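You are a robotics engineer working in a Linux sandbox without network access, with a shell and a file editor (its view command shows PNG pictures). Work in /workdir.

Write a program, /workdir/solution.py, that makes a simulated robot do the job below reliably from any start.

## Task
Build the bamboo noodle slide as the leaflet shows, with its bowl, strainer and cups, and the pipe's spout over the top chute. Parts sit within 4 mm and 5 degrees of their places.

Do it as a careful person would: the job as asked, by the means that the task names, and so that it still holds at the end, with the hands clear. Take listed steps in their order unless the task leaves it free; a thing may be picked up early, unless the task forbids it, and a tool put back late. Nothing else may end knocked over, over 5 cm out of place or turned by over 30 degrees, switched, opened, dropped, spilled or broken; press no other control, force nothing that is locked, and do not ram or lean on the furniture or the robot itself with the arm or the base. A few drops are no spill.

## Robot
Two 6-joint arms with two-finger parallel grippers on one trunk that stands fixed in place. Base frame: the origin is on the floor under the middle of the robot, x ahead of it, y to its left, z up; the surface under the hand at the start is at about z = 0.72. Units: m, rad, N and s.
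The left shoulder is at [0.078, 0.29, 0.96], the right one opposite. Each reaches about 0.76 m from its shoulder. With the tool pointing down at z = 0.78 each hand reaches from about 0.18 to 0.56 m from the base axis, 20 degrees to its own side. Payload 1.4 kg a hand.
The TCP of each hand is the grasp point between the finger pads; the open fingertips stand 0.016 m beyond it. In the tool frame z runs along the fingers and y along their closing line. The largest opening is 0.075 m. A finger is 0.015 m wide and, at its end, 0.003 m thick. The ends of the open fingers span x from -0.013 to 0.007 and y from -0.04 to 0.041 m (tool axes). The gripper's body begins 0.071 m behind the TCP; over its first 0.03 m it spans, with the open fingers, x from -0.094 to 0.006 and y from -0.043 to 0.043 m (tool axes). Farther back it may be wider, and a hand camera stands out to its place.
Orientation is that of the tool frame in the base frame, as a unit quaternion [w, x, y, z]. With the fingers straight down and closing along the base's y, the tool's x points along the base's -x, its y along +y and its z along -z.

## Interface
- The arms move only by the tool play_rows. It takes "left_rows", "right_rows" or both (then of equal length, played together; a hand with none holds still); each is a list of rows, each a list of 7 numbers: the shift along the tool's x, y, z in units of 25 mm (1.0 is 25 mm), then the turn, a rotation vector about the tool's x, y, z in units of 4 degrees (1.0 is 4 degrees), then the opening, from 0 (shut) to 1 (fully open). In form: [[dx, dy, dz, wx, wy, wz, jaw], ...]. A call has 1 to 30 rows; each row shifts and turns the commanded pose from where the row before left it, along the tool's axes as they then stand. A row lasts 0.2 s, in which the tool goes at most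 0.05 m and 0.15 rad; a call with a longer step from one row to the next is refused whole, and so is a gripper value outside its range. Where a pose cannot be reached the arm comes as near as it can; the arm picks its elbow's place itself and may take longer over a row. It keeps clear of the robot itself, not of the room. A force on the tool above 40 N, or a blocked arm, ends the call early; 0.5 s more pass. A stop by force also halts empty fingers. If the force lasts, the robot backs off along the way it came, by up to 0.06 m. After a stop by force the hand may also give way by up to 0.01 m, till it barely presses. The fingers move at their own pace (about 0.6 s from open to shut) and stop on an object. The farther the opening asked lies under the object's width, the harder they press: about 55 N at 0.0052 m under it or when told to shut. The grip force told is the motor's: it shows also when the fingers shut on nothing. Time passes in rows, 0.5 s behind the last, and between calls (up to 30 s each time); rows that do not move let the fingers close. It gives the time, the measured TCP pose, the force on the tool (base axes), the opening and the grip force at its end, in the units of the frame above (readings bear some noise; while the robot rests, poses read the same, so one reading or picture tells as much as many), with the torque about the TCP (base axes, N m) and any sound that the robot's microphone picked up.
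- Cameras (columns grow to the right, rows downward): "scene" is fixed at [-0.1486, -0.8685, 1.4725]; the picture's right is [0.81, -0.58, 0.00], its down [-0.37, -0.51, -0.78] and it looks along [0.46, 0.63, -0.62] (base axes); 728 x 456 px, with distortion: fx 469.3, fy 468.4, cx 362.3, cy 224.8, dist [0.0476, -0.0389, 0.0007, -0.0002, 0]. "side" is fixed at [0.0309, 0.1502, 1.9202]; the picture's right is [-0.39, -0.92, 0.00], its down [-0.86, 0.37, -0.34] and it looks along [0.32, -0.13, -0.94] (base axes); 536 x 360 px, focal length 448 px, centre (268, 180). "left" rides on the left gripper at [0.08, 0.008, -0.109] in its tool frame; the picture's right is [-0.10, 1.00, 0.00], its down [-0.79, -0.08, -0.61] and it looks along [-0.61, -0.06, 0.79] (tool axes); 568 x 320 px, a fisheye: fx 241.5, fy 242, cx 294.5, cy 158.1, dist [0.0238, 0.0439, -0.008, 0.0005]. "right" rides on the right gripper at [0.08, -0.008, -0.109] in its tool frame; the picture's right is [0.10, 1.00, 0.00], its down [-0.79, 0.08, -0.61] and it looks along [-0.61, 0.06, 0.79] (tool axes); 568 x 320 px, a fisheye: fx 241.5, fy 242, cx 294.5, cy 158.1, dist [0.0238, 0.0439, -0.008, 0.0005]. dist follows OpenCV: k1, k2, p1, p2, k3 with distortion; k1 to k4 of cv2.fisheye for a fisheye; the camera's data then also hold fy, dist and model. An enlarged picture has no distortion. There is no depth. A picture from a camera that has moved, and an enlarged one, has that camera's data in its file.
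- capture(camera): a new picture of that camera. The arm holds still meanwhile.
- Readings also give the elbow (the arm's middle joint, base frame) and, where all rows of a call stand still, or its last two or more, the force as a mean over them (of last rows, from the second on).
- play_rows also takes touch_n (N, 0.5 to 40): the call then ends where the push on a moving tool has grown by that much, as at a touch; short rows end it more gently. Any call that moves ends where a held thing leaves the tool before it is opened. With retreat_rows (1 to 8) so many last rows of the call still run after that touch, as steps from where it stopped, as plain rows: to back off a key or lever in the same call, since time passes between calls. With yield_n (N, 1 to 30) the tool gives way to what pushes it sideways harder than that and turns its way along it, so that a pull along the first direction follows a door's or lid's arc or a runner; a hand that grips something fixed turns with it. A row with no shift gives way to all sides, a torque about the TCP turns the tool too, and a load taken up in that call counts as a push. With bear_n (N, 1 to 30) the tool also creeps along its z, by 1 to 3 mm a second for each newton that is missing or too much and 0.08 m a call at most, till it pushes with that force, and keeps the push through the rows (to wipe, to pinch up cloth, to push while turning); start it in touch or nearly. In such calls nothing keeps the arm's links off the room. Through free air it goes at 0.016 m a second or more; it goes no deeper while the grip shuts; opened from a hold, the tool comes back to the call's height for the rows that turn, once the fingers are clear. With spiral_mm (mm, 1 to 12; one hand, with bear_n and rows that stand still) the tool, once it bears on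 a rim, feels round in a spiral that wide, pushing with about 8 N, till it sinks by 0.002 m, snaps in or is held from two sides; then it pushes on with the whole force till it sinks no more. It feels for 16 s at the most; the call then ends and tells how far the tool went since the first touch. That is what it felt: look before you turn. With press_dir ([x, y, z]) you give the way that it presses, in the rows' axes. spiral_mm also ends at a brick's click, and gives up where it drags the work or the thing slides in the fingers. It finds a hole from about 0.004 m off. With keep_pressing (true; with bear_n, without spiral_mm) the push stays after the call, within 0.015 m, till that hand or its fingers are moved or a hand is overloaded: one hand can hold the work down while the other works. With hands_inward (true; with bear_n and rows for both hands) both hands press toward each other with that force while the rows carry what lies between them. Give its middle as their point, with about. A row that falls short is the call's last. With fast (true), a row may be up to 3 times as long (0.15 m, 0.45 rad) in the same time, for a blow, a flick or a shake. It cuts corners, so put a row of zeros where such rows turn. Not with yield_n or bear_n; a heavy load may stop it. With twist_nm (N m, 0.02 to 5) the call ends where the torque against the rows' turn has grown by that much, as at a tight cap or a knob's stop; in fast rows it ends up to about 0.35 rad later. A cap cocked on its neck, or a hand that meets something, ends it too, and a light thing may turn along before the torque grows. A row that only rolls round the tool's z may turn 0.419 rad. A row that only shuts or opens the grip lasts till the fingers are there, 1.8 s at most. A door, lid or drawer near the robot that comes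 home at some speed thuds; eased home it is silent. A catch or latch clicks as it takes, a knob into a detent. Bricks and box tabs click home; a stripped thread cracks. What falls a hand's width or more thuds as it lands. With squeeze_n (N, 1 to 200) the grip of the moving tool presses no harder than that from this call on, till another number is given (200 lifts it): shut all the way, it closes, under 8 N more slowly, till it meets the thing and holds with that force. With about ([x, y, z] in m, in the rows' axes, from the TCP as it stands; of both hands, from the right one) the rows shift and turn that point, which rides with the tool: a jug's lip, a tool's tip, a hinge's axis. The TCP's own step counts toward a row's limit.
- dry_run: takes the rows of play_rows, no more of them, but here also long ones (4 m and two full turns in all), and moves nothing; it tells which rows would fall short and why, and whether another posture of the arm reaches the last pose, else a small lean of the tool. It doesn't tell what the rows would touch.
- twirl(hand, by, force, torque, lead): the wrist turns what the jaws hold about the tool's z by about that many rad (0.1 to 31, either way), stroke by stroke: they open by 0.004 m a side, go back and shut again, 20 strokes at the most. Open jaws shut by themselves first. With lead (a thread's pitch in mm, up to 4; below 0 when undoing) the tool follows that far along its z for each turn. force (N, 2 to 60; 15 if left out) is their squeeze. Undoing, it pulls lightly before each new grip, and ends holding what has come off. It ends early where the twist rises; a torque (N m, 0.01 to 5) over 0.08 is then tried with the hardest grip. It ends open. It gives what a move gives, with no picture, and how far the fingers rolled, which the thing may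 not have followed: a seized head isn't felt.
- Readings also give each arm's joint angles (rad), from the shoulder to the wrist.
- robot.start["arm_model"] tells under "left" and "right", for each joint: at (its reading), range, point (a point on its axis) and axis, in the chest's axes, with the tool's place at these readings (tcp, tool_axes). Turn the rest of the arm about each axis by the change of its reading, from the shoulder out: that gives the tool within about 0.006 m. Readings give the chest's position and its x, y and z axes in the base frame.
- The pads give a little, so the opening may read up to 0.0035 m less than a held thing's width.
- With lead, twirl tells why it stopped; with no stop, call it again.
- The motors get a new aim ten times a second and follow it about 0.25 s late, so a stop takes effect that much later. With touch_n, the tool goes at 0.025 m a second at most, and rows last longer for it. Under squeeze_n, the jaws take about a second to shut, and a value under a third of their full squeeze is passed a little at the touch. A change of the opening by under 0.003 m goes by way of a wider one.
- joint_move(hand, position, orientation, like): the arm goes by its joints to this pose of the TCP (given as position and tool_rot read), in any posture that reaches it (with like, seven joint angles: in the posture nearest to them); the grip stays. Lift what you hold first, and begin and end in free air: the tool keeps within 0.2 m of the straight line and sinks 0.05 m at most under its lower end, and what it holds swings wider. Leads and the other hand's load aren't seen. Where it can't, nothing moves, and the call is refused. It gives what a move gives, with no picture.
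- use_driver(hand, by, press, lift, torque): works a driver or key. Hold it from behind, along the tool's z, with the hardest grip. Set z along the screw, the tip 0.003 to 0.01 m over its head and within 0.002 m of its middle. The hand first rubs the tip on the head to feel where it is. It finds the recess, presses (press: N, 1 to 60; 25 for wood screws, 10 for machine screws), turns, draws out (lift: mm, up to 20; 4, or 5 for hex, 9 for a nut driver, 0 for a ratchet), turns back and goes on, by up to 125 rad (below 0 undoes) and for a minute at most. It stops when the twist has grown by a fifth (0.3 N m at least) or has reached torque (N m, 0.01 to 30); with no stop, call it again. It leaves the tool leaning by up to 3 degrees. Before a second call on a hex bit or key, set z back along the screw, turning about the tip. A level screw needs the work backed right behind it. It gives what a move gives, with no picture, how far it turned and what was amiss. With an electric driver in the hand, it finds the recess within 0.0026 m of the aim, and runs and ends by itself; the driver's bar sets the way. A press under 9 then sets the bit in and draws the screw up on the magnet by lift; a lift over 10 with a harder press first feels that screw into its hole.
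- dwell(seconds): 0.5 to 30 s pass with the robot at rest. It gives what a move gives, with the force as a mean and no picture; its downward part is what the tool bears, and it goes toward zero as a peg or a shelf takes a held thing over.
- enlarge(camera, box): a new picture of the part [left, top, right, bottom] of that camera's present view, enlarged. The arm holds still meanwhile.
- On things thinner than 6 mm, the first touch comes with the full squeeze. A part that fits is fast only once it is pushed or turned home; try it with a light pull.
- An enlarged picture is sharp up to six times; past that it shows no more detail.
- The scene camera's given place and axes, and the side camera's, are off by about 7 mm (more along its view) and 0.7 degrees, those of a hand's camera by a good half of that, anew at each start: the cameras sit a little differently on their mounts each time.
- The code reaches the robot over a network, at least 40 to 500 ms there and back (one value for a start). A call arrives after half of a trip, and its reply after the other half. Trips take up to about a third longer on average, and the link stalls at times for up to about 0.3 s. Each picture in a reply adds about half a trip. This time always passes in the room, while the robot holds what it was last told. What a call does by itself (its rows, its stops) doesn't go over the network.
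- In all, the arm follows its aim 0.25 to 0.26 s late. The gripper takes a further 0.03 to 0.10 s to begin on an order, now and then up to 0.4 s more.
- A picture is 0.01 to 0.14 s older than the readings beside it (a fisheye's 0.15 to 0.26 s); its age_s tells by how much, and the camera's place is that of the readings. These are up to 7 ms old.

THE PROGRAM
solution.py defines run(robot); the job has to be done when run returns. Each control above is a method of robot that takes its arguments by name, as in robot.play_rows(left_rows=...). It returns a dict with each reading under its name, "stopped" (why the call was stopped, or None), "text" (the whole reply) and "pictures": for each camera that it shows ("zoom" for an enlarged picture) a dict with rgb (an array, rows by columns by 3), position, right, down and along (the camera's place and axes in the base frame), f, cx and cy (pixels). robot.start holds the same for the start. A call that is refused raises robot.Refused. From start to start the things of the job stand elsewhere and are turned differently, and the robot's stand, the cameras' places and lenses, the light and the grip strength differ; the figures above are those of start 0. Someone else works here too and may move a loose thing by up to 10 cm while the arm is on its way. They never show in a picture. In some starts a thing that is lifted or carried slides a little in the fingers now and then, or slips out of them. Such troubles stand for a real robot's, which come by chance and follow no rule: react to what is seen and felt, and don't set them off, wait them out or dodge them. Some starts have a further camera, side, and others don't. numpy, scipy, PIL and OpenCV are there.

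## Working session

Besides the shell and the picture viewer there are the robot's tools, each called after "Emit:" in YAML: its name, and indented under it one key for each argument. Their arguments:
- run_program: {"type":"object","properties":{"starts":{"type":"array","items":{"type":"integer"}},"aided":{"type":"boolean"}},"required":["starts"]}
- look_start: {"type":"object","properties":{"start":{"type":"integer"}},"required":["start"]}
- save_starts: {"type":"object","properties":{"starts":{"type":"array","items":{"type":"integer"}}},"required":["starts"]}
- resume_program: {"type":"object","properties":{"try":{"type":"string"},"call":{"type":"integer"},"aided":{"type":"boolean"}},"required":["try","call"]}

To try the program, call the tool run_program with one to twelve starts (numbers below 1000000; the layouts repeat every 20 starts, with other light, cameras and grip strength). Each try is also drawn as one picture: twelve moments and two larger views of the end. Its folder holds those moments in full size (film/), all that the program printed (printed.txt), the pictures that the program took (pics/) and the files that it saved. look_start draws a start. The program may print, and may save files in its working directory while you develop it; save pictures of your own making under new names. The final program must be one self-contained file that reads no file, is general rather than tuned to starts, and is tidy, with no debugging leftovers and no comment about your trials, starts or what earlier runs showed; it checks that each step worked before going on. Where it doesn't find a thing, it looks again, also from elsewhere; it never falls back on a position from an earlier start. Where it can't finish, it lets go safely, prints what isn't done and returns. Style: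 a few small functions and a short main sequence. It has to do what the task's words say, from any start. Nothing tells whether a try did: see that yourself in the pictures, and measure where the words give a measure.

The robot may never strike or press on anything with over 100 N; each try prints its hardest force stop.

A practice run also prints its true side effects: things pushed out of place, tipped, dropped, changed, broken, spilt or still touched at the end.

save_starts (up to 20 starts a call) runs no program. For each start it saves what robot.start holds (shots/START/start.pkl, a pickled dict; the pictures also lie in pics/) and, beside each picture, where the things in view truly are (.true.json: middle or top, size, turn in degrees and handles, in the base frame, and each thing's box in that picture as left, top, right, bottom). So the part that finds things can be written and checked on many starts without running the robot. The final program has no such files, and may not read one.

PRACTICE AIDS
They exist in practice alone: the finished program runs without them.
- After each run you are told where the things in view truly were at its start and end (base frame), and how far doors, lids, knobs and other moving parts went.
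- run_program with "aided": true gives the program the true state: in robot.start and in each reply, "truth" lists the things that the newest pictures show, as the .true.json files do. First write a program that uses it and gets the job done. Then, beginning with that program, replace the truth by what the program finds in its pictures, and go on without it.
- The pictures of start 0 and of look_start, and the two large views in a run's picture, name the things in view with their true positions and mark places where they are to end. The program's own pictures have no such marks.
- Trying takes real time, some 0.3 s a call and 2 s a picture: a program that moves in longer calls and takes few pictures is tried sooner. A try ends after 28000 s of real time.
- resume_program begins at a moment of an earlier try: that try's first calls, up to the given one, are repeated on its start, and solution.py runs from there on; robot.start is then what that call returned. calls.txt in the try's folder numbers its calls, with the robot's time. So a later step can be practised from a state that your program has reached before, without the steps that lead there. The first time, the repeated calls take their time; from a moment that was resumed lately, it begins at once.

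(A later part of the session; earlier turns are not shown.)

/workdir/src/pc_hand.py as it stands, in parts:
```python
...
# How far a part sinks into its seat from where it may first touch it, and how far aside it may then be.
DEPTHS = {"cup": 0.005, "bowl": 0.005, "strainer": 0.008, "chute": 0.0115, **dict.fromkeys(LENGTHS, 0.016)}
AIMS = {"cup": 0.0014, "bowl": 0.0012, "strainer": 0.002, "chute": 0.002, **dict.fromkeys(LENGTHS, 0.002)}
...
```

```bash
cd /workdir/dev; for r in ../runs/017_*; do echo "${r: -3}: $(grep -h final $r/notes.txt | awk '{printf "%s%s %s %s %s|%s %s %s  ", substr($4,1,3),($5=="True"?"LOST":""),$6,$7,$8,$10,$11,$12}')"; done; export OMP_NUM_THREADS=1; (python t16.py 0 2 4 6 8 10 12 14 16 18 > /tmp/a.txt 2>&1 &); timeout 560 python t16.py 1 3 5 7 9 11 13 15 17 19 > /tmp/b.txt 2>&1; cat /tmp/a.txt /tmp/b.txt
```

```text
102: 
104: cup [0.2 -0.2 0.3|0.4 0.2 -0.0]  cup [-0.0 -0.5 -0.2|-0.0 -0.2 -0.0]  str [0.7 -2.4 0.2|-0.1 0.1 -0.0]  chu [1.1 0.4 -0.9|0.2 0.1 -0.1]  chu [0.1 -0.8 -0.8|-0.2 -0.2 0.1]  chu [-0.0 0.5 -1.0|-0.1 0.1 -0.4]  pip [0.6 0.2 -0.1|-0.2 -0.4 0.2]  
105: cup [-1.3 -0.5 0.2|0.3 -0.0 0.0]  cup [-0.8 0.4 -0.2|-0.1 -0.4 0.0]  str [-1.0 -0.7 0.3|-0.2 0.1 0.0]  chu [-0.5 -0.2 -0.1|0.2 -0.4 -0.4]  chu [0.6 -0.4 -1.0|-0.1 -0.0 0.0]  chu [-0.2 0.2 -0.8|-0.1 -0.0 -0.1]  pip [-0.0 -0.1 -0.2|-0.3 -0.1 1.1]  
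107: 
110: cup [-0.8 -1.4 -0.0|-0.1 0.3 -0.0]  cup [0.5 -0.7 -0.2|-0.1 -0.2 0.0]  str [0.4 -1.1 -0.2|0.1 -0.1 -0.0]  chu [0.6 -0.4 -0.9|0.2 0.0 -0.1]  chu [0.1 -0.5 -0.9|-0.2 -0.1 0.1]  chu [0.4 -0.1 -0.7|-0.0 0.1 -0.1]  pip [-0.4 0.2 0.0|-0.1 -0.0 0.8]  
111: cup [-1.3 -0.8 -0.1|0.1 -0.2 0.0]  cup [0.5 0.1 -0.0|0.2 -0.5 0.0]  str [0.1 -0.2 0.3|0.1 0.1 0.0]  chu [0.7 0.4 -0.6|0.2 -0.2 -0.1]  chu [0.3 -0.3 -0.8|-0.2 -0.0 -0.2]  chu [-0.6 -0.2 -0.6|0.1 -0.1 -0.1]  pip [-0.2 0.2 -0.1|-0.0 -0.1 -1.8]  
112: cup [-0.1 -0.8 -0.1|-0.0 0.5 0.0]  cup [-0.3 -1.2 -0.3|0.0 -0.1 -0.0]  str [0.1 0.2 0.7|-0.2 -0.0 -0.0]  chu [1.1 -0.7 -0.8|0.0 0.0 -0.1]  chu [0.0 0.4 -1.0|-0.0 0.0 0.1]  chu [0.6 0.0 -1.0|-0.0 0.1 -0.2]  pip [0.6 -0.1 -0.6|-0.1 -0.2 0.1]  
113: cup [0.2 -0.6 -0.3|0.2 -0.1 -0.0]  cup [0.1 -1.8 -0.5|-1.2 0.1 0.0]  str [-1.2 0.4 0.2|-0.2 -0.0 0.0]  chu [0.8 -0.0 -1.0|0.1 -0.0 0.0]  chu [0.7 -0.4 -1.0|-0.2 -0.0 -0.0]  chu [-0.3 0.7 -1.2|-0.2 0.1 -0.0]  pip [1.0 0.0 -0.2|-0.1 -0.6 0.1]  
115: cup [-0.8 -0.8 0.0|-0.5 -0.1 -0.0]  cup [-0.1 -0.4 -0.2|-0.4 0.2 0.0]  str [-2.6 1.8 0.2|-0.3 0.1 -0.0]  chu [0.2 0.2 -0.6|-0.2 -0.1 0.1]  chu [0.4 -0.1 -1.2|0.2 0.0 0.2]  chu [-0.0 0.0 -1.0|-0.2 -0.1 0.2]  pip [-0.4 0.4 -0.6|-0.1 -0.0 -0.2]  
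117: 
118: cup [-1.1 0.5 -0.3|0.2 -0.1 0.0]  cup [1.1 0.4 -0.7|1.0 -0.6 0.0]  str [-0.1 -2.6 0.1|-0.2 -0.1 0.0]  chu [0.5 -0.7 -1.0|0.1 0.1 -0.2]  chu [0.3 -0.3 -1.0|-0.2 -0.1 -0.1]  chu [-0.0 -0.2 -1.1|-0.1 0.1 -0.0]  pip [0.2 0.0 -0.3|-0.2 -0.5 0.4]  
119: cup [0.5 -0.2 -0.2|0.1 0.0 0.0]  cup [1.0 -0.5 -0.2|-0.1 -0.2 0.0]  str [-0.4 -1.4 0.0|-0.3 -0.0 0.0]  chu [0.4 -0.3 -1.1|-0.1 0.1 -0.0]  chu [0.0 -0.5 -1.1|-0.2 -0.1 0.2]  chu [0.1 0.6 -1.2|-0.1 0.1 -0.2]  pip [-0.2 -0.0 -0.5|-0.3 -0.1 1.7]  
0 94s cup:l1.5(8s) cup:r2.5(9s) bow:r1.4 str:r5.0(6s) red:l1.6 red:r1.6 chu:l1.7(15s) yel:r1.5(7s) yel:r2.1(9s) chu:r1.9(10s) blu:r1.6 blu:r1.9 chu:l5.2>(8s) chu:r1.8 pip:r5.4>(9s) pip:l1.8
2 48s cup:l1.4 cup:l1.5 bow:r1.4 str:r4.7 red:r1.6 red:r1.8 chu:r1.6(12s) yel:r1.5 yel:r1.7 chu:l2.3(6s) blu:r1.7 blu:r1.7 wal:l2.8 pip:r6.1>(6s) pip:l2.1
4 111s cup:l1.4 cup:l1.5 bow:r1.4 str:r4.6(5s) red:r1.8(24s) red:r3.9(22s) chu:l1.7(8s) yel:r1.9 yel:r2.1 chu:l2.3(6s) blu:r5.3>(16s) blu:l1.6 blu:r2.9 wal:l2.9 pip:r7.1> pip:l2.2
6 93s cup:r1.5(8s) cup:l2.4(6s) bow:r1.4 str:r6.1(19s) red:r1.5 red:r1.7 chu:l1.5(12s) yel:r1.6 yel:r2.5(9s) chu:l2.1(8s) blu:r1.7 blu:r1.7 wal:l2.7 pip:r5.3>(8s) pip:l1.9
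8 157s cup:l1.4 cup:l1.5 bow:r1.4 str:r4.7 red:r1.7(6s) blu:r2.5>(59s) blu:r1.8>(47s) red:r2.9(5s) chu:r1.8(10s) yel:r1.5 yel:r1.8 chu:l2.6 blu:l1.9(6s) blu:r3.3 wal:l3.0 pip:r4.6
1 61s cup:l1.4 cup:l1.6 bow:r1.4 str:r4.7 red:r1.8(6s) red:r4.4 chu:l1.6(13s) yel:r1.9 yel:r1.9 chu:l2.1(9s) blu:r2.0(5s) blu:r2.1 wal:l2.9 pip:r6.3>(6s) pip:l1.9
3 72s cup:l1.5 cup:l1.5 bow:r1.4 str:r4.7 red:r1.7 red:r1.6 chu:l2.0(12s) yel:r1.7 yel:r2.2 chu:l6.2>(17s) chu:r2.6(7s) blu:r3.8(8s) blu:r2.9 wal:l3.9 pip:r5.8> pip:l1.9
5 72s cup:l1.4 cup:l1.4 bow:r1.4 str:r4.9(6s) red:r1.7 red:r1.7 chu:l1.5(14s) yel:r1.7 yel:r2.0 wal:l2.9(9s) blu:l2.1(9s) blu:r2.5(6s) chu:l2.2 pip:r5.5> pip:l1.8
7 63s cup:l1.5 cup:r1.6 bow:r1.4 str:r4.8 red:l1.7 red:r1.5 chu:l2.1(11s) yel:r1.8(6s) yel:r2.0 chu:r2.4(9s) blu:r3.2(8s) blu:r4.1 wal:l3.5 pip:r5.8>(6s) pip:l1.9
9 84s cup:l1.4 cup:l1.5 bow:r1.4 str:r4.6 red:r1.8 red:r1.6 chu:l1.7(9s) yel:r1.8(5s) yel:r1.9 chu:l2.1 blu:r5.2>(17s) blu:l1.6(6s) blu:r7.3>(11s) blu:r2.8 wal:l2.8 pip:r6.1> pip:l2.2
11 70s cup:l1.4 cup:l1.5 bow:r1.4 str:r4.7(5s) red:r1.6(6s) red:r3.2 chu:l1.8(11s) yel:r1.7(7s) yel:r2.9(5s) chu:l2.5(9s) blu:r2.6(8s) blu:r1.9 wal:l3.4 pip:r5.5>(6s) pip:l2.1
13 58s cup:l1.4 cup:l1.7 bow:r1.4 str:r4.6(5s) red:r1.5 red:r1.7 chu:r1.6(10s) yel:r1.6(7s) yel:r3.1(5s) wal:l5.2(8s) blu:r2.0 blu:r1.8 wal:l3.0 pip:r5.4>(7s) pip:l1.8
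15 48s cup:r1.5 cup:r1.5 bow:r1.7 str:l7.0(12s) red:r1.9 red:r1.8 wal:l2.7(11s) yel:r1.6 yel:r1.5 chu:l1.9(6s) blu:r1.6 blu:r2.1 chu:l2.2 pip:r1.9
```

```bash
cd /workdir; cat /tmp/a.txt /tmp/b.txt | tail -n +1 | awk '$1>=10 && $1!=11 && $1!=13 && $1!=15'; for r in runs/017_*; do echo "${r: -3}: $(grep -v ' see ' $r/notes.txt | grep -E "(ran up|lowered|seen down|released|pressed) strainer|released bowl" | sed -E 's/^[0-9]+ [0-9]+s //; s/ strainer//; s/\] .*/]/; s/ \|.*\]/]/' | tr '\n' ' ')"; done
```

```text
10 81s cup:l1.4 cup:l1.5 bow:r1.4 str:r5.0(10s) red:r1.9(6s) red:l2.1(7s) chu:l1.8(13s) yel:r1.6 yel:r2.1 chu:r2.5(11s) blu:r4.2(7s) blu:r2.1 chu:l6.0>(6s) wal:r2.5(6s) pip:l2.2
12 70s cup:l1.4 cup:l1.5 bow:r1.4 str:r4.9 red:l1.6 red:r1.6 chu:l1.6(9s) yel:r1.8 yel:r1.9 chu:l2.3(13s) blu:r3.2(7s) blu:r2.3 chu:l6.1>(10s) wal:r2.6 pip:r6.2> pip:l1.8
14 164s cup:l1.4 cup:l1.5 bow:r1.4 str:r4.6 red:r1.6(24s) red:r14.6_(68s) red:r4.0(20s) chu:l1.9(9s) yel:r1.7 yel:r1.6 wal:l2.8(10s) blu:r2.4(6s) blu:r1.8 chu:r5.6 pip:r5.8>(6s) pip:l2.2
16 72s cup:l1.4 cup:l1.5 bow:r1.4 str:r4.6(6s) red:r2.0(8s) red:r1.8 chu:l1.5(13s) yel:r1.7(7s) yel:r1.9 chu:l2.7(6s) blu:l2.8(8s) blu:r2.8 wal:l2.7 pip:r9.0> pip:l2.3
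18 60s cup:l1.5 cup:l1.5 bow:r1.4 str:r4.8 red:r1.9 red:r1.9 chu:l2.4(10s) yel:r1.9 yel:r2.1 chu:l3.1(8s) blu:r5.3(5s) blu:r3.0 chu:l6.4>(9s) wal:r2.9 pip:r11.8> pip:r5.6> pip:l2.0
102: released bowl [0.1 -1.5 0.0] ran up [-0.1 -1.1 18.1] lowered [0.2 -0.4 1.0] seen down [0.1 -0.8 1.6] released [-0.2 -1.6 -0.0] 
104: released bowl [-0.1 0.3 -0.1] ran up [-0.6 0.2 18.7] lowered [-0.2 2.0 5.0] pressed [1.1 -1.5 1.0] seen down [0.1 -2.3 0.7] released [-0.2 -1.3 -1.0] 
105: released bowl [-0.5 -0.4 -0.1] ran up [-1.3 -0.2 18.7] lowered [-0.9 0.0 2.8] seen down [-1.1 -0.3 2.7] released [-0.6 -0.6 -0.5] 
107: released bowl [-1.0 -1.3 0.2] ran up [-0.9 -1.1 17.4] lowered [-0.9 -0.4 2.3] seen down [-0.7 -0.7 2.1] released [-0.7 -0.9 0.3] 
110: released bowl [-0.0 0.1 -0.1] ran up [-0.2 -2.8 15.7] ran up [0.6 2.1 16.6] lowered [-0.2 0.3 2.9] seen down [0.3 0.9 2.6] released [0.5 -0.4 -0.1] 
111: released bowl [-0.2 -1.5 0.1] ran up [0.2 -4.2 14.9] ran up [1.1 2.8 14.8] ran up [-0.0 0.6 15.5] lowered [-0.2 0.6 2.2] seen down [0.0 0.9 1.7] released [-0.0 -0.8 1.0] 
112: released bowl [-0.6 -1.0 0.4] ran up [-0.1 -1.7 17.5] lowered [-0.4 0.4 2.4] seen down [0.2 -0.3 2.3] released [0.5 -0.5 0.6] 
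113: released bowl [-0.2 0.7 0.1] ran up [-1.7 1.1 17.9] ran up [-0.0 -3.1 13.7] ran up [-0.1 -0.6 14.2] lowered [-0.2 0.1 2.4] seen down [-0.1 -0.4 2.9] released [-0.1 -0.3 0.2] 
115: released bowl [-0.3 -0.7 0.5] released bowl [0.7 -0.4 0.1] ran up [0.3 1.3 16.4] lowered [0.6 1.2 2.0] seen down [1.5 0.1 3.2] released [-2.0 0.3 -0.6] 
117: released bowl [0.0 -0.5 -0.2] released bowl [0.1 -0.2 0.1] released bowl [-0.2 0.6 -0.3] ran up [-2.4 1.1 19.2] ran up [-0.2 -0.0 15.9] lowered [-0.2 0.0 2.1] seen down [-0.2 -0.1 2.1] released [-0.1 -0.7 -0.4] 
118: released bowl [0.0 -1.5 -0.4] ran up [0.5 -1.8 15.3] lowered [0.2 -2.1 0.7] seen down [0.4 -1.9 0.1] released [1.2 -1.9 -0.3] 
119: released bowl [-0.8 0.7 0.1] ran up [-0.6 -0.2 18.8] lowered [-0.6 1.3 2.8] seen down [-0.7 -0.6 2.5] released [-0.7 -0.8 -0.7] 
```

```bash
cd /workdir; wc -l src/*.py; ls runs | tail -15; cat dev/build.sh; cat dev/rec.py
```

```text
  111 src/p1_geom.py
   60 src/p2_mesh.py
  161 src/p3_shapes.py
  192 src/p4_view.py
   71 src/p5_belief.py
  191 src/p6_arm.py
   88 src/p7_bench.py
  123 src/p8_route.py
  229 src/p9_find.py
  104 src/pa_survey.py
  179 src/pb_plan.py
  227 src/pc_hand.py
  160 src/pd_job.py
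 1896 total
015_start54
016_start40
016_start63
017_start102
017_start104
017_start105
017_start107
017_start110
017_start111
017_start112
017_start113
017_start115
017_start117
017_start118
017_start119
#!/bin/bash
cd /workdir; export LC_ALL=C; cat src/p?_*.py "$@" > solution.py; python -c "import solution" && wc -l solution.py


import pickle, time, traceback
class Recorder:
    def __init__(self, robot): self.robot, self.start, self.Refused, self.log = robot, robot.start, robot.Refused, [('start', {}, robot.start)]
    def __getattr__(self, name):
        def call(**k):
            try: r = getattr(self.robot, name)(**k)
            except self.Refused as e: self.log.append((name, k, str(e))); raise
            self.log.append((name, k, r)); return r
        return call
NOTES, REC = [], []
def _show(a):
    if isinstance(a, Thing): return a.kind
    if isinstance(a, np.ndarray) and a.dtype == complex: return str(a.real.round().astype(int))
    if isinstance(a, np.ndarray) and a.shape == (6,): return '[%.1f %.1f %.1f | %.1f %.1f %.1f]' % (*(a[:3] * 1e3), *np.degrees(a[3:]))
    if isinstance(a, np.ndarray): return str(a.round(3 if abs(a).max() < 1 else 1))
    return '%.3g' % a if isinstance(a, (float, np.floating)) else str(a)
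def note(*a):
    log = REC[0].log if REC else []
    NOTES.append('%d %.0fs ' % (len(log) - 1, next((r['time'] for _, _, r in log[::-1] if isinstance(r, dict) and 'time' in r), 0)) + ' '.join(map(_show, a)))
_learn = Bench.learn
def _traced(self, name, view, things):
    shares = _learn(self, name, view, things)
    note('   see', name, *('%s %.2f' % (getattr(t, 'kind', 'hand'), v) for t, v in shares.items()))
    return shares
Bench.learn = _traced
def run(robot):
    rec = Recorder(robot); REC[:] = [rec]; NOTES.clear()
    import os; open('t0.txt','w').write(os.getcwd())
    try: main(rec)
    except Exception: note(traceback.format_exc()); print(traceback.format_exc()[-400:])
    finally: pickle.dump(rec.log, open('log.pkl', 'wb')); open('notes.txt', 'w').write('\n'.join(NOTES) + '\n')
```

```bash
cd /workdir; dev/build.sh dev/rec.py; rm -rf __pycache__; cd dev; cat t17.py; (OMP_NUM_THREADS=1 python t17.py 11 > /tmp/f11.txt 2>&1 &) ; (OMP_NUM_THREADS=1 python t17.py 7 > /tmp/f7.txt 2>&1 &); cd ..; cat src/p1_geom.py src/p2_mesh.py src/p3_shapes.py
```

```text
1929 solution.py
from fake import *
for f in ('m_full.py','rec.py'):
    if os.path.exists(f): exec(compile(open(f).read(),f,'exec'),sys.modules['sv'].__dict__)
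import sv
for n in map(int,sys.argv[1:]):
    os.makedirs(f'/tmp/f{n}',exist_ok=True); os.chdir(f'/tmp/f{n}')
    r=Fake(n); t=time.time(); sv.run(r); os.remove('log.pkl'); B=inv(dict(r.parts)['base'])
    print(n,'sim %.0f calls %d pics %d wall %.0f'%(r.time,r.calls,r.pics,time.time()-t),[e for e in r.events if e[0]=='TOUCH'],flush=True)
"""Builds the bamboo noodle slide in the order that its leaflet shows.

Every part has a model. Pictures are matched against the models' edges, which gives the places
of the parts, the true place of each camera, and how a part sits in the hand.
"""
import collections
import contextlib
import functools
import itertools

import cv2
import numpy as np
from scipy.linalg import block_diag
from scipy.ndimage import binary_dilation, binary_opening
from scipy.spatial import Delaunay, cKDTree
from scipy.spatial.transform import Rotation

# ---------------------------------------------------------------- frames

X, Y, Z = np.eye(3)
inv, norm = np.linalg.inv, np.linalg.norm


def shift(x=0.0, y=0.0, z=0.0):
    T = np.zeros(np.broadcast(x, y, z).shape + (4, 4)) + np.eye(4)
    T[..., 0, 3], T[..., 1, 3], T[..., 2, 3] = x, y, z
    return T


def turn(axis, angle):
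    """Frames turned about the x (0), y (1) or z (2) axis."""
    angle = np.asarray(angle, float)
    T = np.zeros(angle.shape + (4, 4))
    i, j = (axis + 1) % 3, (axis + 2) % 3
    T[..., 3, 3] = T[..., axis, axis] = 1
    T[..., i, i] = T[..., j, j] = np.cos(angle)
    T[..., j, i] = np.sin(angle)
    T[..., i, j] = -np.sin(angle)
    return T


def frame(six):
    """Frames, each of a shift and a rotation vector."""
    six = np.array(six, float)
    T = np.zeros(six.shape[:-1] + (4, 4))
    T[..., :3, :3] = Rotation.from_rotvec(six[..., 3:]).as_matrix()
    T[..., :3, 3], T[..., 3, 3] = six[..., :3], 1
    return T


def unframe(T):
    return np.concatenate([T[..., :3, 3], Rotation.from_matrix(T[..., :3, :3]).as_rotvec()], -1)


def apply(T, points):
    return np.asarray(points) @ np.swapaxes(T[..., :3, :3], -1, -2) + (T[:3, 3] if T.ndim == 2 else T[..., None, :3, 3])


def unit(v):
    return v / np.maximum(norm(v, axis=-1, keepdims=True), 1e-12)


def yaw_of(T):
    return np.arctan2(T[1, 0] - T[0, 1], T[0, 0] + T[1, 1])


def wrap(angle):
    return (angle + np.pi) % (2 * np.pi) - np.pi


# ---------------------------------------------------------------- the arms' kinematics

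SIDE = {"left": 1.0, "right": -1.0}
JOINT_LOW = np.array([-2.583, -1.536, 0.035, -1.536, 0.035, -2.059])
JOINT_HIGH = np.array([3.019, 2.059, 3.054, 1.536, 3.107, 2.059])


def links(hand, q):
    """Frames of the six links; the last is the tool's."""
    q, s = np.asarray(q, float), -SIDE[hand]
    a = shift(0.06, -0.3 * s, 0.96) @ turn(2, s * q[..., 0])
    b = a @ shift(0.02) @ turn(1, q[..., 1])
    c = b @ shift(z=0.264) @ turn(1, q[..., 2])
    d = c @ shift(-0.06, 0, 0.245) @ turn(1, q[..., 3])
    e = d @ shift(z=0.074) @ turn(0, s * (q[..., 4] - np.pi / 2))
    return a, b, c, d, e, e @ turn(2, s * q[..., 5]) @ shift(0.044, 0, 0.1663)


def forward(hand, q):
    return links(hand, q)[-1]


def inverse(hand, T):
    """Joint angles for tool frames; NaN where the arm is too short."""
    s, R = -SIDE[hand], T[..., :3, :3]
    wrist = T[..., :3, 3] - 0.044 * R[..., 0] - 0.1663 * R[..., 2] - [0.06, -0.3 * s, 0.96]
    swing = np.arctan2(wrist[..., 1], wrist[..., 0])
    M = turn(2, -swing)[..., :3, :3] @ R
    pitch = np.arctan2(M[..., 0, 2], M[..., 2, 2]) % (2 * np.pi)
    r = np.hypot(wrist[..., 0], wrist[..., 1]) - 0.02 - 0.074 * np.sin(pitch)
    z = wrist[..., 2] - 0.074 * np.cos(pitch)
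    upper, fore = 0.264, np.hypot(0.06, 0.245)
    with np.errstate(invalid="ignore"):
        bend = np.arccos((r * r + z * z - upper ** 2 - fore ** 2) / (2 * upper * fore))
    shoulder = np.arctan2(r, z) - np.arctan2(fore * np.sin(bend), upper + fore * np.cos(bend))
    elbow = bend + np.arctan2(0.06, 0.245)
    return np.stack([s * swing, shoulder, elbow, pitch - shoulder - elbow,
                     np.pi / 2 - s * np.arcsin(np.clip(M[..., 1, 2], -1, 1)),
                     s * np.arctan2(M[..., 1, 0], M[..., 1, 1])], -1)


# ---------------------------------------------------------------- meshes

class Mesh:
    """Quads with a colour each. Flat ones lie under everything else and are drawn first."""

    def __init__(self, grids):
        """grids: (points[rows, columns, 3], a colour for each strip between rows, flat)."""
        quads = [np.stack([g[:-1, :-1], g[:-1, 1:], g[1:, 1:], g[1:, :-1]], 2).reshape(-1, 4, 3) for g, _, _ in grids]
        self.grids, self.quads = grids, np.concatenate(quads)
        self.colour = np.concatenate([np.repeat(np.array(c, float), g.shape[1] - 1, 0) for g, c, _ in grids])
        self.flat = np.concatenate([np.full(len(q), flat) for q, (_, _, flat) in zip(quads, grids)])
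        self.normal = unit(np.cross(self.quads[:, 2] - self.quads[:, 0], self.quads[:, 3] - self.quads[:, 1]))
        self.centre = self.quads.mean(1)
        self._find_edges()

    def _find_edges(self):
        ends = np.stack([self.quads, np.roll(self.quads, -1, 1)], 2).reshape(-1, 2, 3)
        faces = {}
        for k in np.flatnonzero(norm(ends[:, 0] - ends[:, 1], axis=1) > 1e-6):
            faces.setdefault(tuple(np.round(ends[k].sum(0) * 2e5 + 0.123).astype(int)), []).append(k)
        pairs = np.array([(v[0], v[-1]) for v in faces.values()])
        self.edge_index, self.edges, self.sides = pairs[:, 0], ends[pairs[:, 0]], pairs // 4
        a, b = self.sides.T
        self.marked = ((a == b) | ((self.normal[a] * self.normal[b]).sum(1) < 0.8)
                       | (self.colour[a] != self.colour[b]).any(1))

    @functools.cache
    def cloud(self, spacing):
        """Points on the surface, about that far apart."""
        u, v = np.mgrid[0:1:6j, 0:1:6j].reshape(2, -1)
        points = (np.c_[(1 - u) * (1 - v), u * (1 - v), u * v, (1 - u) * v] @ self.quads).reshape(-1, 3)
        return points[np.unique(np.round(points / spacing), axis=0, return_index=True)[1]]


def lathe(profile, at=np.eye(4), sides=24, flat=False):
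    """A turned shape. profile: (radius mm, height mm, colour up to the next point), solid on its left."""
    rows, colours = [], []
    for (r0, z0, colour), (r1, z1, _) in zip(profile, profile[1:]):
        pieces = int(np.hypot(r1 - r0, z1 - z0) / 14) + 1
        rows += list(np.linspace((r0, z0), (r1, z1), pieces, endpoint=False))
        colours += [colour] * pieces
    r, z = np.array(rows + [profile[-1][:2]]).T[:, :, None] / 1000
    angle = np.linspace(0, 2 * np.pi, sides + 1)
    return [(apply(at, np.stack([r * np.cos(angle), r * np.sin(angle), z + 0 * angle], -1)), colours, flat)]


def sheet(corners, colour, step, flat):
    """A quad, its corners counter-clockwise as seen from outside, cut into small ones."""
    a, b, c, d = np.array(corners, float)
    columns, rows = (int(norm(e - a) / step + 1e-6) + 2 for e in (b, d))
    return [(np.linspace(np.linspace(a, b, columns), np.linspace(d, c, columns), rows), [colour] * (rows - 1), flat)]


def stack(levels, colour, step=0.0207, flat=False):
    """The solid through rectangles, each given as (z, x from, x to, y from, y to) in mm, from below."""
    rings = [np.array([(a, c, z), (b, c, z), (b, d, z), (a, d, z)]) / 1000 for z, a, b, c, d in levels]
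    walls = [[low[i - 1], low[i], high[i], high[i - 1]] for low, high in zip(rings, rings[1:]) for i in range(4)]
    return sum((sheet(face, colour, step, flat) for face in walls + [rings[-1], rings[0][::-1]]), [])


# ---------------------------------------------------------------- the kit (its measures are in mm)

TABLE = 0.72
GREY, WHITE, BLACK = (190, 190, 190), (195, 195, 195), (60, 60, 60)
WOOD, PALE, CREAM, BROWN, WICKER = (135, 98, 80), (205, 183, 150), (265, 245, 205), (115, 83, 66), (110, 92, 62)
GREEN, NODE, PITH, GLAZE = (122, 145, 82), (65, 88, 48), (190, 177, 136), (76, 90, 122)
BANDS = {"red": (162, 64, 58), "yellow": (200, 160, 57), "blue": (57, 75, 138), "pipe": (185, 182, 180)}
LENGTHS = {"red": 44, "yellow": 94, "blue": 144, "pipe": 236}
DECKS = {"base": (400, 216, 19), "holder": (104, 220, 14)}
# Of two sockets, the first is under the closed end of their chute.
SOCKETS = {"red": [(-76.3, -54), (53.7, -54)], "yellow": [(97.8, 65.1), (-13.6, -1.7)],
           "blue": [(-109.1, 75.7), (20.9, 75.7)], "pipe": [(-175.9, 75.7)]}
RINGS = {"cup": [(-165, -72.1), (-165, -2.1)], "bowl": [(142.4, -51)]}
HOLDER_SOCKETS = [(x, y) for x in (-29, 29) for y in (-87, -29, 29, 87)][:-1]
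CHUTE_FEET = (-85, 45)
CHUTE_AXIS = shift(z=0.0465) @ turn(1, np.radians(5))
STRAINER_SEAT = 0.016
# Height, then back and front edge, then inner and outer face, in the tool's frame.
FINGER = np.array([(-58, -94, 5, 4, 25), (-46, -92, 4, 4, 25), (-28, -50, 4, 3, 17.8),
                   (-12, -33, 4.8, 1.5, 9.5), (4, -15.6, 5.9, 0, 4.8), (16, -4.4, 6.2, 0, 2.7)])


def dim(colour, share):
    return tuple(share * c for c in colour)


def spot(xy, z=0.0):
    return shift(xy[0] / 1000, xy[1] / 1000, z / 1000)


def ring(xy, outer, inner, foot, top, colour):
    return lathe([(outer, foot, colour), (outer, top, colour), (inner, top, dim(colour, 0.75)), (inner, foot, None)], spot(xy))


def base_shape():
    grids = stack([(2, -200, 200, -108, 108), (17, -200, 200, -108, 108), (19, -198, 198, -106, 106)], WOOD, flat=True)
    for kind, colour in BANDS.items():
        for xy in SOCKETS[kind]:
            grids += lathe([(18, 19, colour), (18, 35, colour), (13.9, 35, colour), (12.4, 33.5, dim(colour, 0.5)),
                            (12.4, 19, dim(WOOD, 0.3)), (0, 19, None)], spot(xy))
    for kind, outer in (("cup", 27.1), ("bowl", 38.1)):
        for xy in RINGS[kind]:
            grids += ring(xy, outer, outer - 4.7, 19, 24, PALE)
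    return grids


def holder_shape():
    deck = stack([(0, -52, 52, -110, 110), (14, -52, 52, -110, 110)], dim(PALE, 0.8), flat=True)
    return sum((ring(xy, 18, 13.5, 14, 28, dim(PALE, 0.9)) for xy in HOLDER_SOCKETS), deck)


def cane_shape(kind):
    top = LENGTHS[kind]
    profile = [(0, 0, GREEN), (10.4, 0, GREEN), (12, 3.5, GREEN), (12, 22, BANDS[kind]), (12, 36, GREEN)]
    for z in range(70, top - 10, 55):
        profile += [(12, z - 2, NODE), (12, z + 2, GREEN)]
    if kind != "pipe":
        return lathe(profile + [(12, top, GREEN), (6, top, CREAM), (6, top + 9, CREAM), (4, top + 11.5, CREAM), (0, top + 11.5, None)])
    return lathe(profile + [(12, top, GREEN), (0, top, None)]) + spout_shape()


def spout_shape():
    return lathe([(6.6, 9, CREAM), (6.6, 57.7, CREAM), (0, 57.7, None)], shift(z=0.2235) @ turn(1, np.radians(99)), 16)


def cup_shape():
    return lathe([(0, 0, WHITE), (21.2, 0, WHITE), (24.7, 36, BANDS["blue"]), (25.2, 42, WHITE), (26, 50, dim(WHITE, 1.1)),
                  (22.9, 50, dim(WHITE, 0.67)), (18.1, 5, dim(WHITE, 0.4)), (0, 5, None)], sides=32)


def bowl_shape():
    return lathe([(0, 0, GLAZE), (32.5, 0, GLAZE), (32.5, 7, GLAZE), (41, 9, GLAZE), (49, 42, GLAZE),
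                  (46, 42, (155, 166, 176)), (28.5, 4.5, (140, 148, 156)), (0, 4.5, None)], sides=32)


def strainer_shape():
    return lathe([(0, 0, WICKER), (28.6, 0, WICKER), (36.4, 12, WICKER), (43.2, 26, PALE), (50, 26, PALE), (50, 34, dim(CREAM, 0.92)),
                  (39.6, 34, dim(PALE, 0.8)), (39.6, 26.5, WICKER), (32.4, 14, WICKER), (26.6, 3, WICKER), (0, 3, None)], sides=32)


def chute_shape():
    """A sloping half pipe on two feet, closed at its upper end."""
    angle, rim = np.linspace(0, np.pi, 13), dim(CREAM, 0.92)

    def arc(radius, x, depth=1):
        return apply(CHUTE_AXIS, np.c_[x + 0 * angle, -radius * np.cos(angle), -depth * radius * np.sin(angle)] / 1000)

    xs = np.r_[np.linspace(-125, -10.8, 9), np.linspace(-9.2, 125, 10)]
    outer, inner = np.array([arc(23, x) for x in xs]), np.array([arc(19, max(x, -120.4)) for x in xs])
    skin = [*outer, *inner[::-1], arc(19, -120.4, 0), arc(23, -125, 0), outer[0]]
    grids = [(np.array(skin), [GREEN] * 8 + [NODE] + [GREEN] * 9 + [rim] + [PITH] * 18 + [dim(PITH, 0.9), rim, rim], False),
             (np.array([outer[:, 0], inner[:, 0]]), [rim], False), (np.array([inner[:, -1], outer[:, -1]]), [rim], False)]
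    for x in CHUTE_FEET:
        grids += lathe([(7, 8, dim(BROWN, 0.4)), (7, 0, BROWN), (15.6, 0, BROWN), (15.6, 26.5 - 0.0875 * x, None)], spot((x, 0)))
    return grids


def leaflet_shape():
    """The sheet as it leans on its stand, with a patch for its title and for each figure."""
    patches = [(-197, 4, 270, 289, dim(GREY, 0.9))]
    for row, column in np.ndindex(3, 4):
        dark = (row, column) in ((0, 2), (0, 3), (2, 0))
        patches.append((100 * column - 193, 100 * column - 107, 88 * row + 16, 88 * row + 58, (130, 112, 95) if dark else (195, 183, 170)))
    grids = stack([(-2, -210, 210, 0, 297), (0, -210, 210, 0, 297)], dim(WHITE, 1.35), 0.025, flat=True)
    for *edges, colour in patches:
        grids += stack([(0, *edges), (0.5, *edges)], colour, 0.05)
    return [(apply(shift(z=0.004) @ turn(0, np.radians(60)), points), *rest) for points, *rest in grids]


SHAPES = {"leaflet": leaflet_shape, "base": base_shape, "holder": holder_shape, "cup": cup_shape, "bowl": bowl_shape, "strainer": strainer_shape,
          "chute": chute_shape, "spout": spout_shape, **{kind: functools.partial(cane_shape, kind) for kind in LENGTHS}}
MESHES = {kind: Mesh(shape()) for kind, shape in SHAPES.items()}
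ROUND = ("cup", "bowl", "strainer", "red", "yellow", "blue")

# ---------------------------------------------------------------- the robot's shape

# Link, the two ends in that link's frame (mm), radius (mm), colour.
LIMBS = [(1, (0, 0, 20), (0, 0, 264), 42, WHITE), (2, (-60, 0, 10), (-60, 0, 245), 38, WHITE),
         (3, (0, 0, 0), (0, 0, 74), 36, BLACK), (3, (0, 0, 74), (-56, 0, 74), 38, BLACK),
         (5, (-44, 0, -170), (-44, 0, -100), 32, BLACK), (5, (-20, 0, -118), (75, 0, -118), 10, BLACK),
         (5, (86, -8, -118), (86, 8, -118), 19, BLACK)]
# The boxes round the slab that bears the arms, and round its mast.
TRUNK = [((-0.085, -0.435, 0.80), (0.165, 0.435, 0.862)), ((-0.07, -0.03, 0.80), (-0.01, 0.03, 2.0))]


def limb_mesh(a, b, radius, colour):
    along = np.subtract(b, a)
    axes = Rotation.align_vectors(along, Z)[0].as_rotvec()
    end, reach = norm(along), 0.7 * radius
    return Mesh(lathe([(0, -reach, colour), (radius, -reach, colour), (radius, end + reach, colour), (0, end + reach, None)],
                      frame([*np.divide(a, 1000), *axes]), 10))


@functools.cache
def hand_mesh(gap_mm):
    """The two fingers at that opening."""
    grids = []
    for side in (1, -1):
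        levels = [(z, back, front, *sorted(side * (gap_mm / 2 + np.array(faces)))) for z, back, front, *faces in FINGER]
        grids += stack(levels, BLACK, 1)
    return Mesh(grids)


@functools.cache
def hand_balls(gap_mm):
    """Balls that fill the fingers and their rack, as rows of x, y, z and radius in the tool's frame."""
    balls = [(x, y, -69, 14) for x in np.linspace(-83, -5, 5) for y in np.linspace(-50, 50, 6)]
    for z in (14, 9, 3, -4, -12, -21, -30, -39, -48):
        back, front, inner, outer = (np.interp(z, FINGER[:, 0], column) for column in FINGER.T[1:])
        radius = max(2.5, (outer - inner) / 2)
        for x in np.linspace(back + radius, front - radius, int((front - back) / (radius + 3.5)) + 1):
            balls += [(x, side * (gap_mm / 2 + inner + radius), z, radius) for side in (1, -1)]
    return np.array(balls) / 1000


LIMB_MESHES = [(limb[0], limb_mesh(*limb[1:])) for limb in LIMBS]
LIMB_MESHES.append((5, Mesh(stack([(-82, -94, 6, -50, 50), (-56, -94, 8, -55, 55)], BLACK, 0.03))))
LIMB_BALLS = [(link, np.linspace((*a, radius), (*b, radius), int(norm(np.subtract(b, a)) / radius) + 2) / 1000)
              for link, a, b, radius, _ in LIMBS]
```

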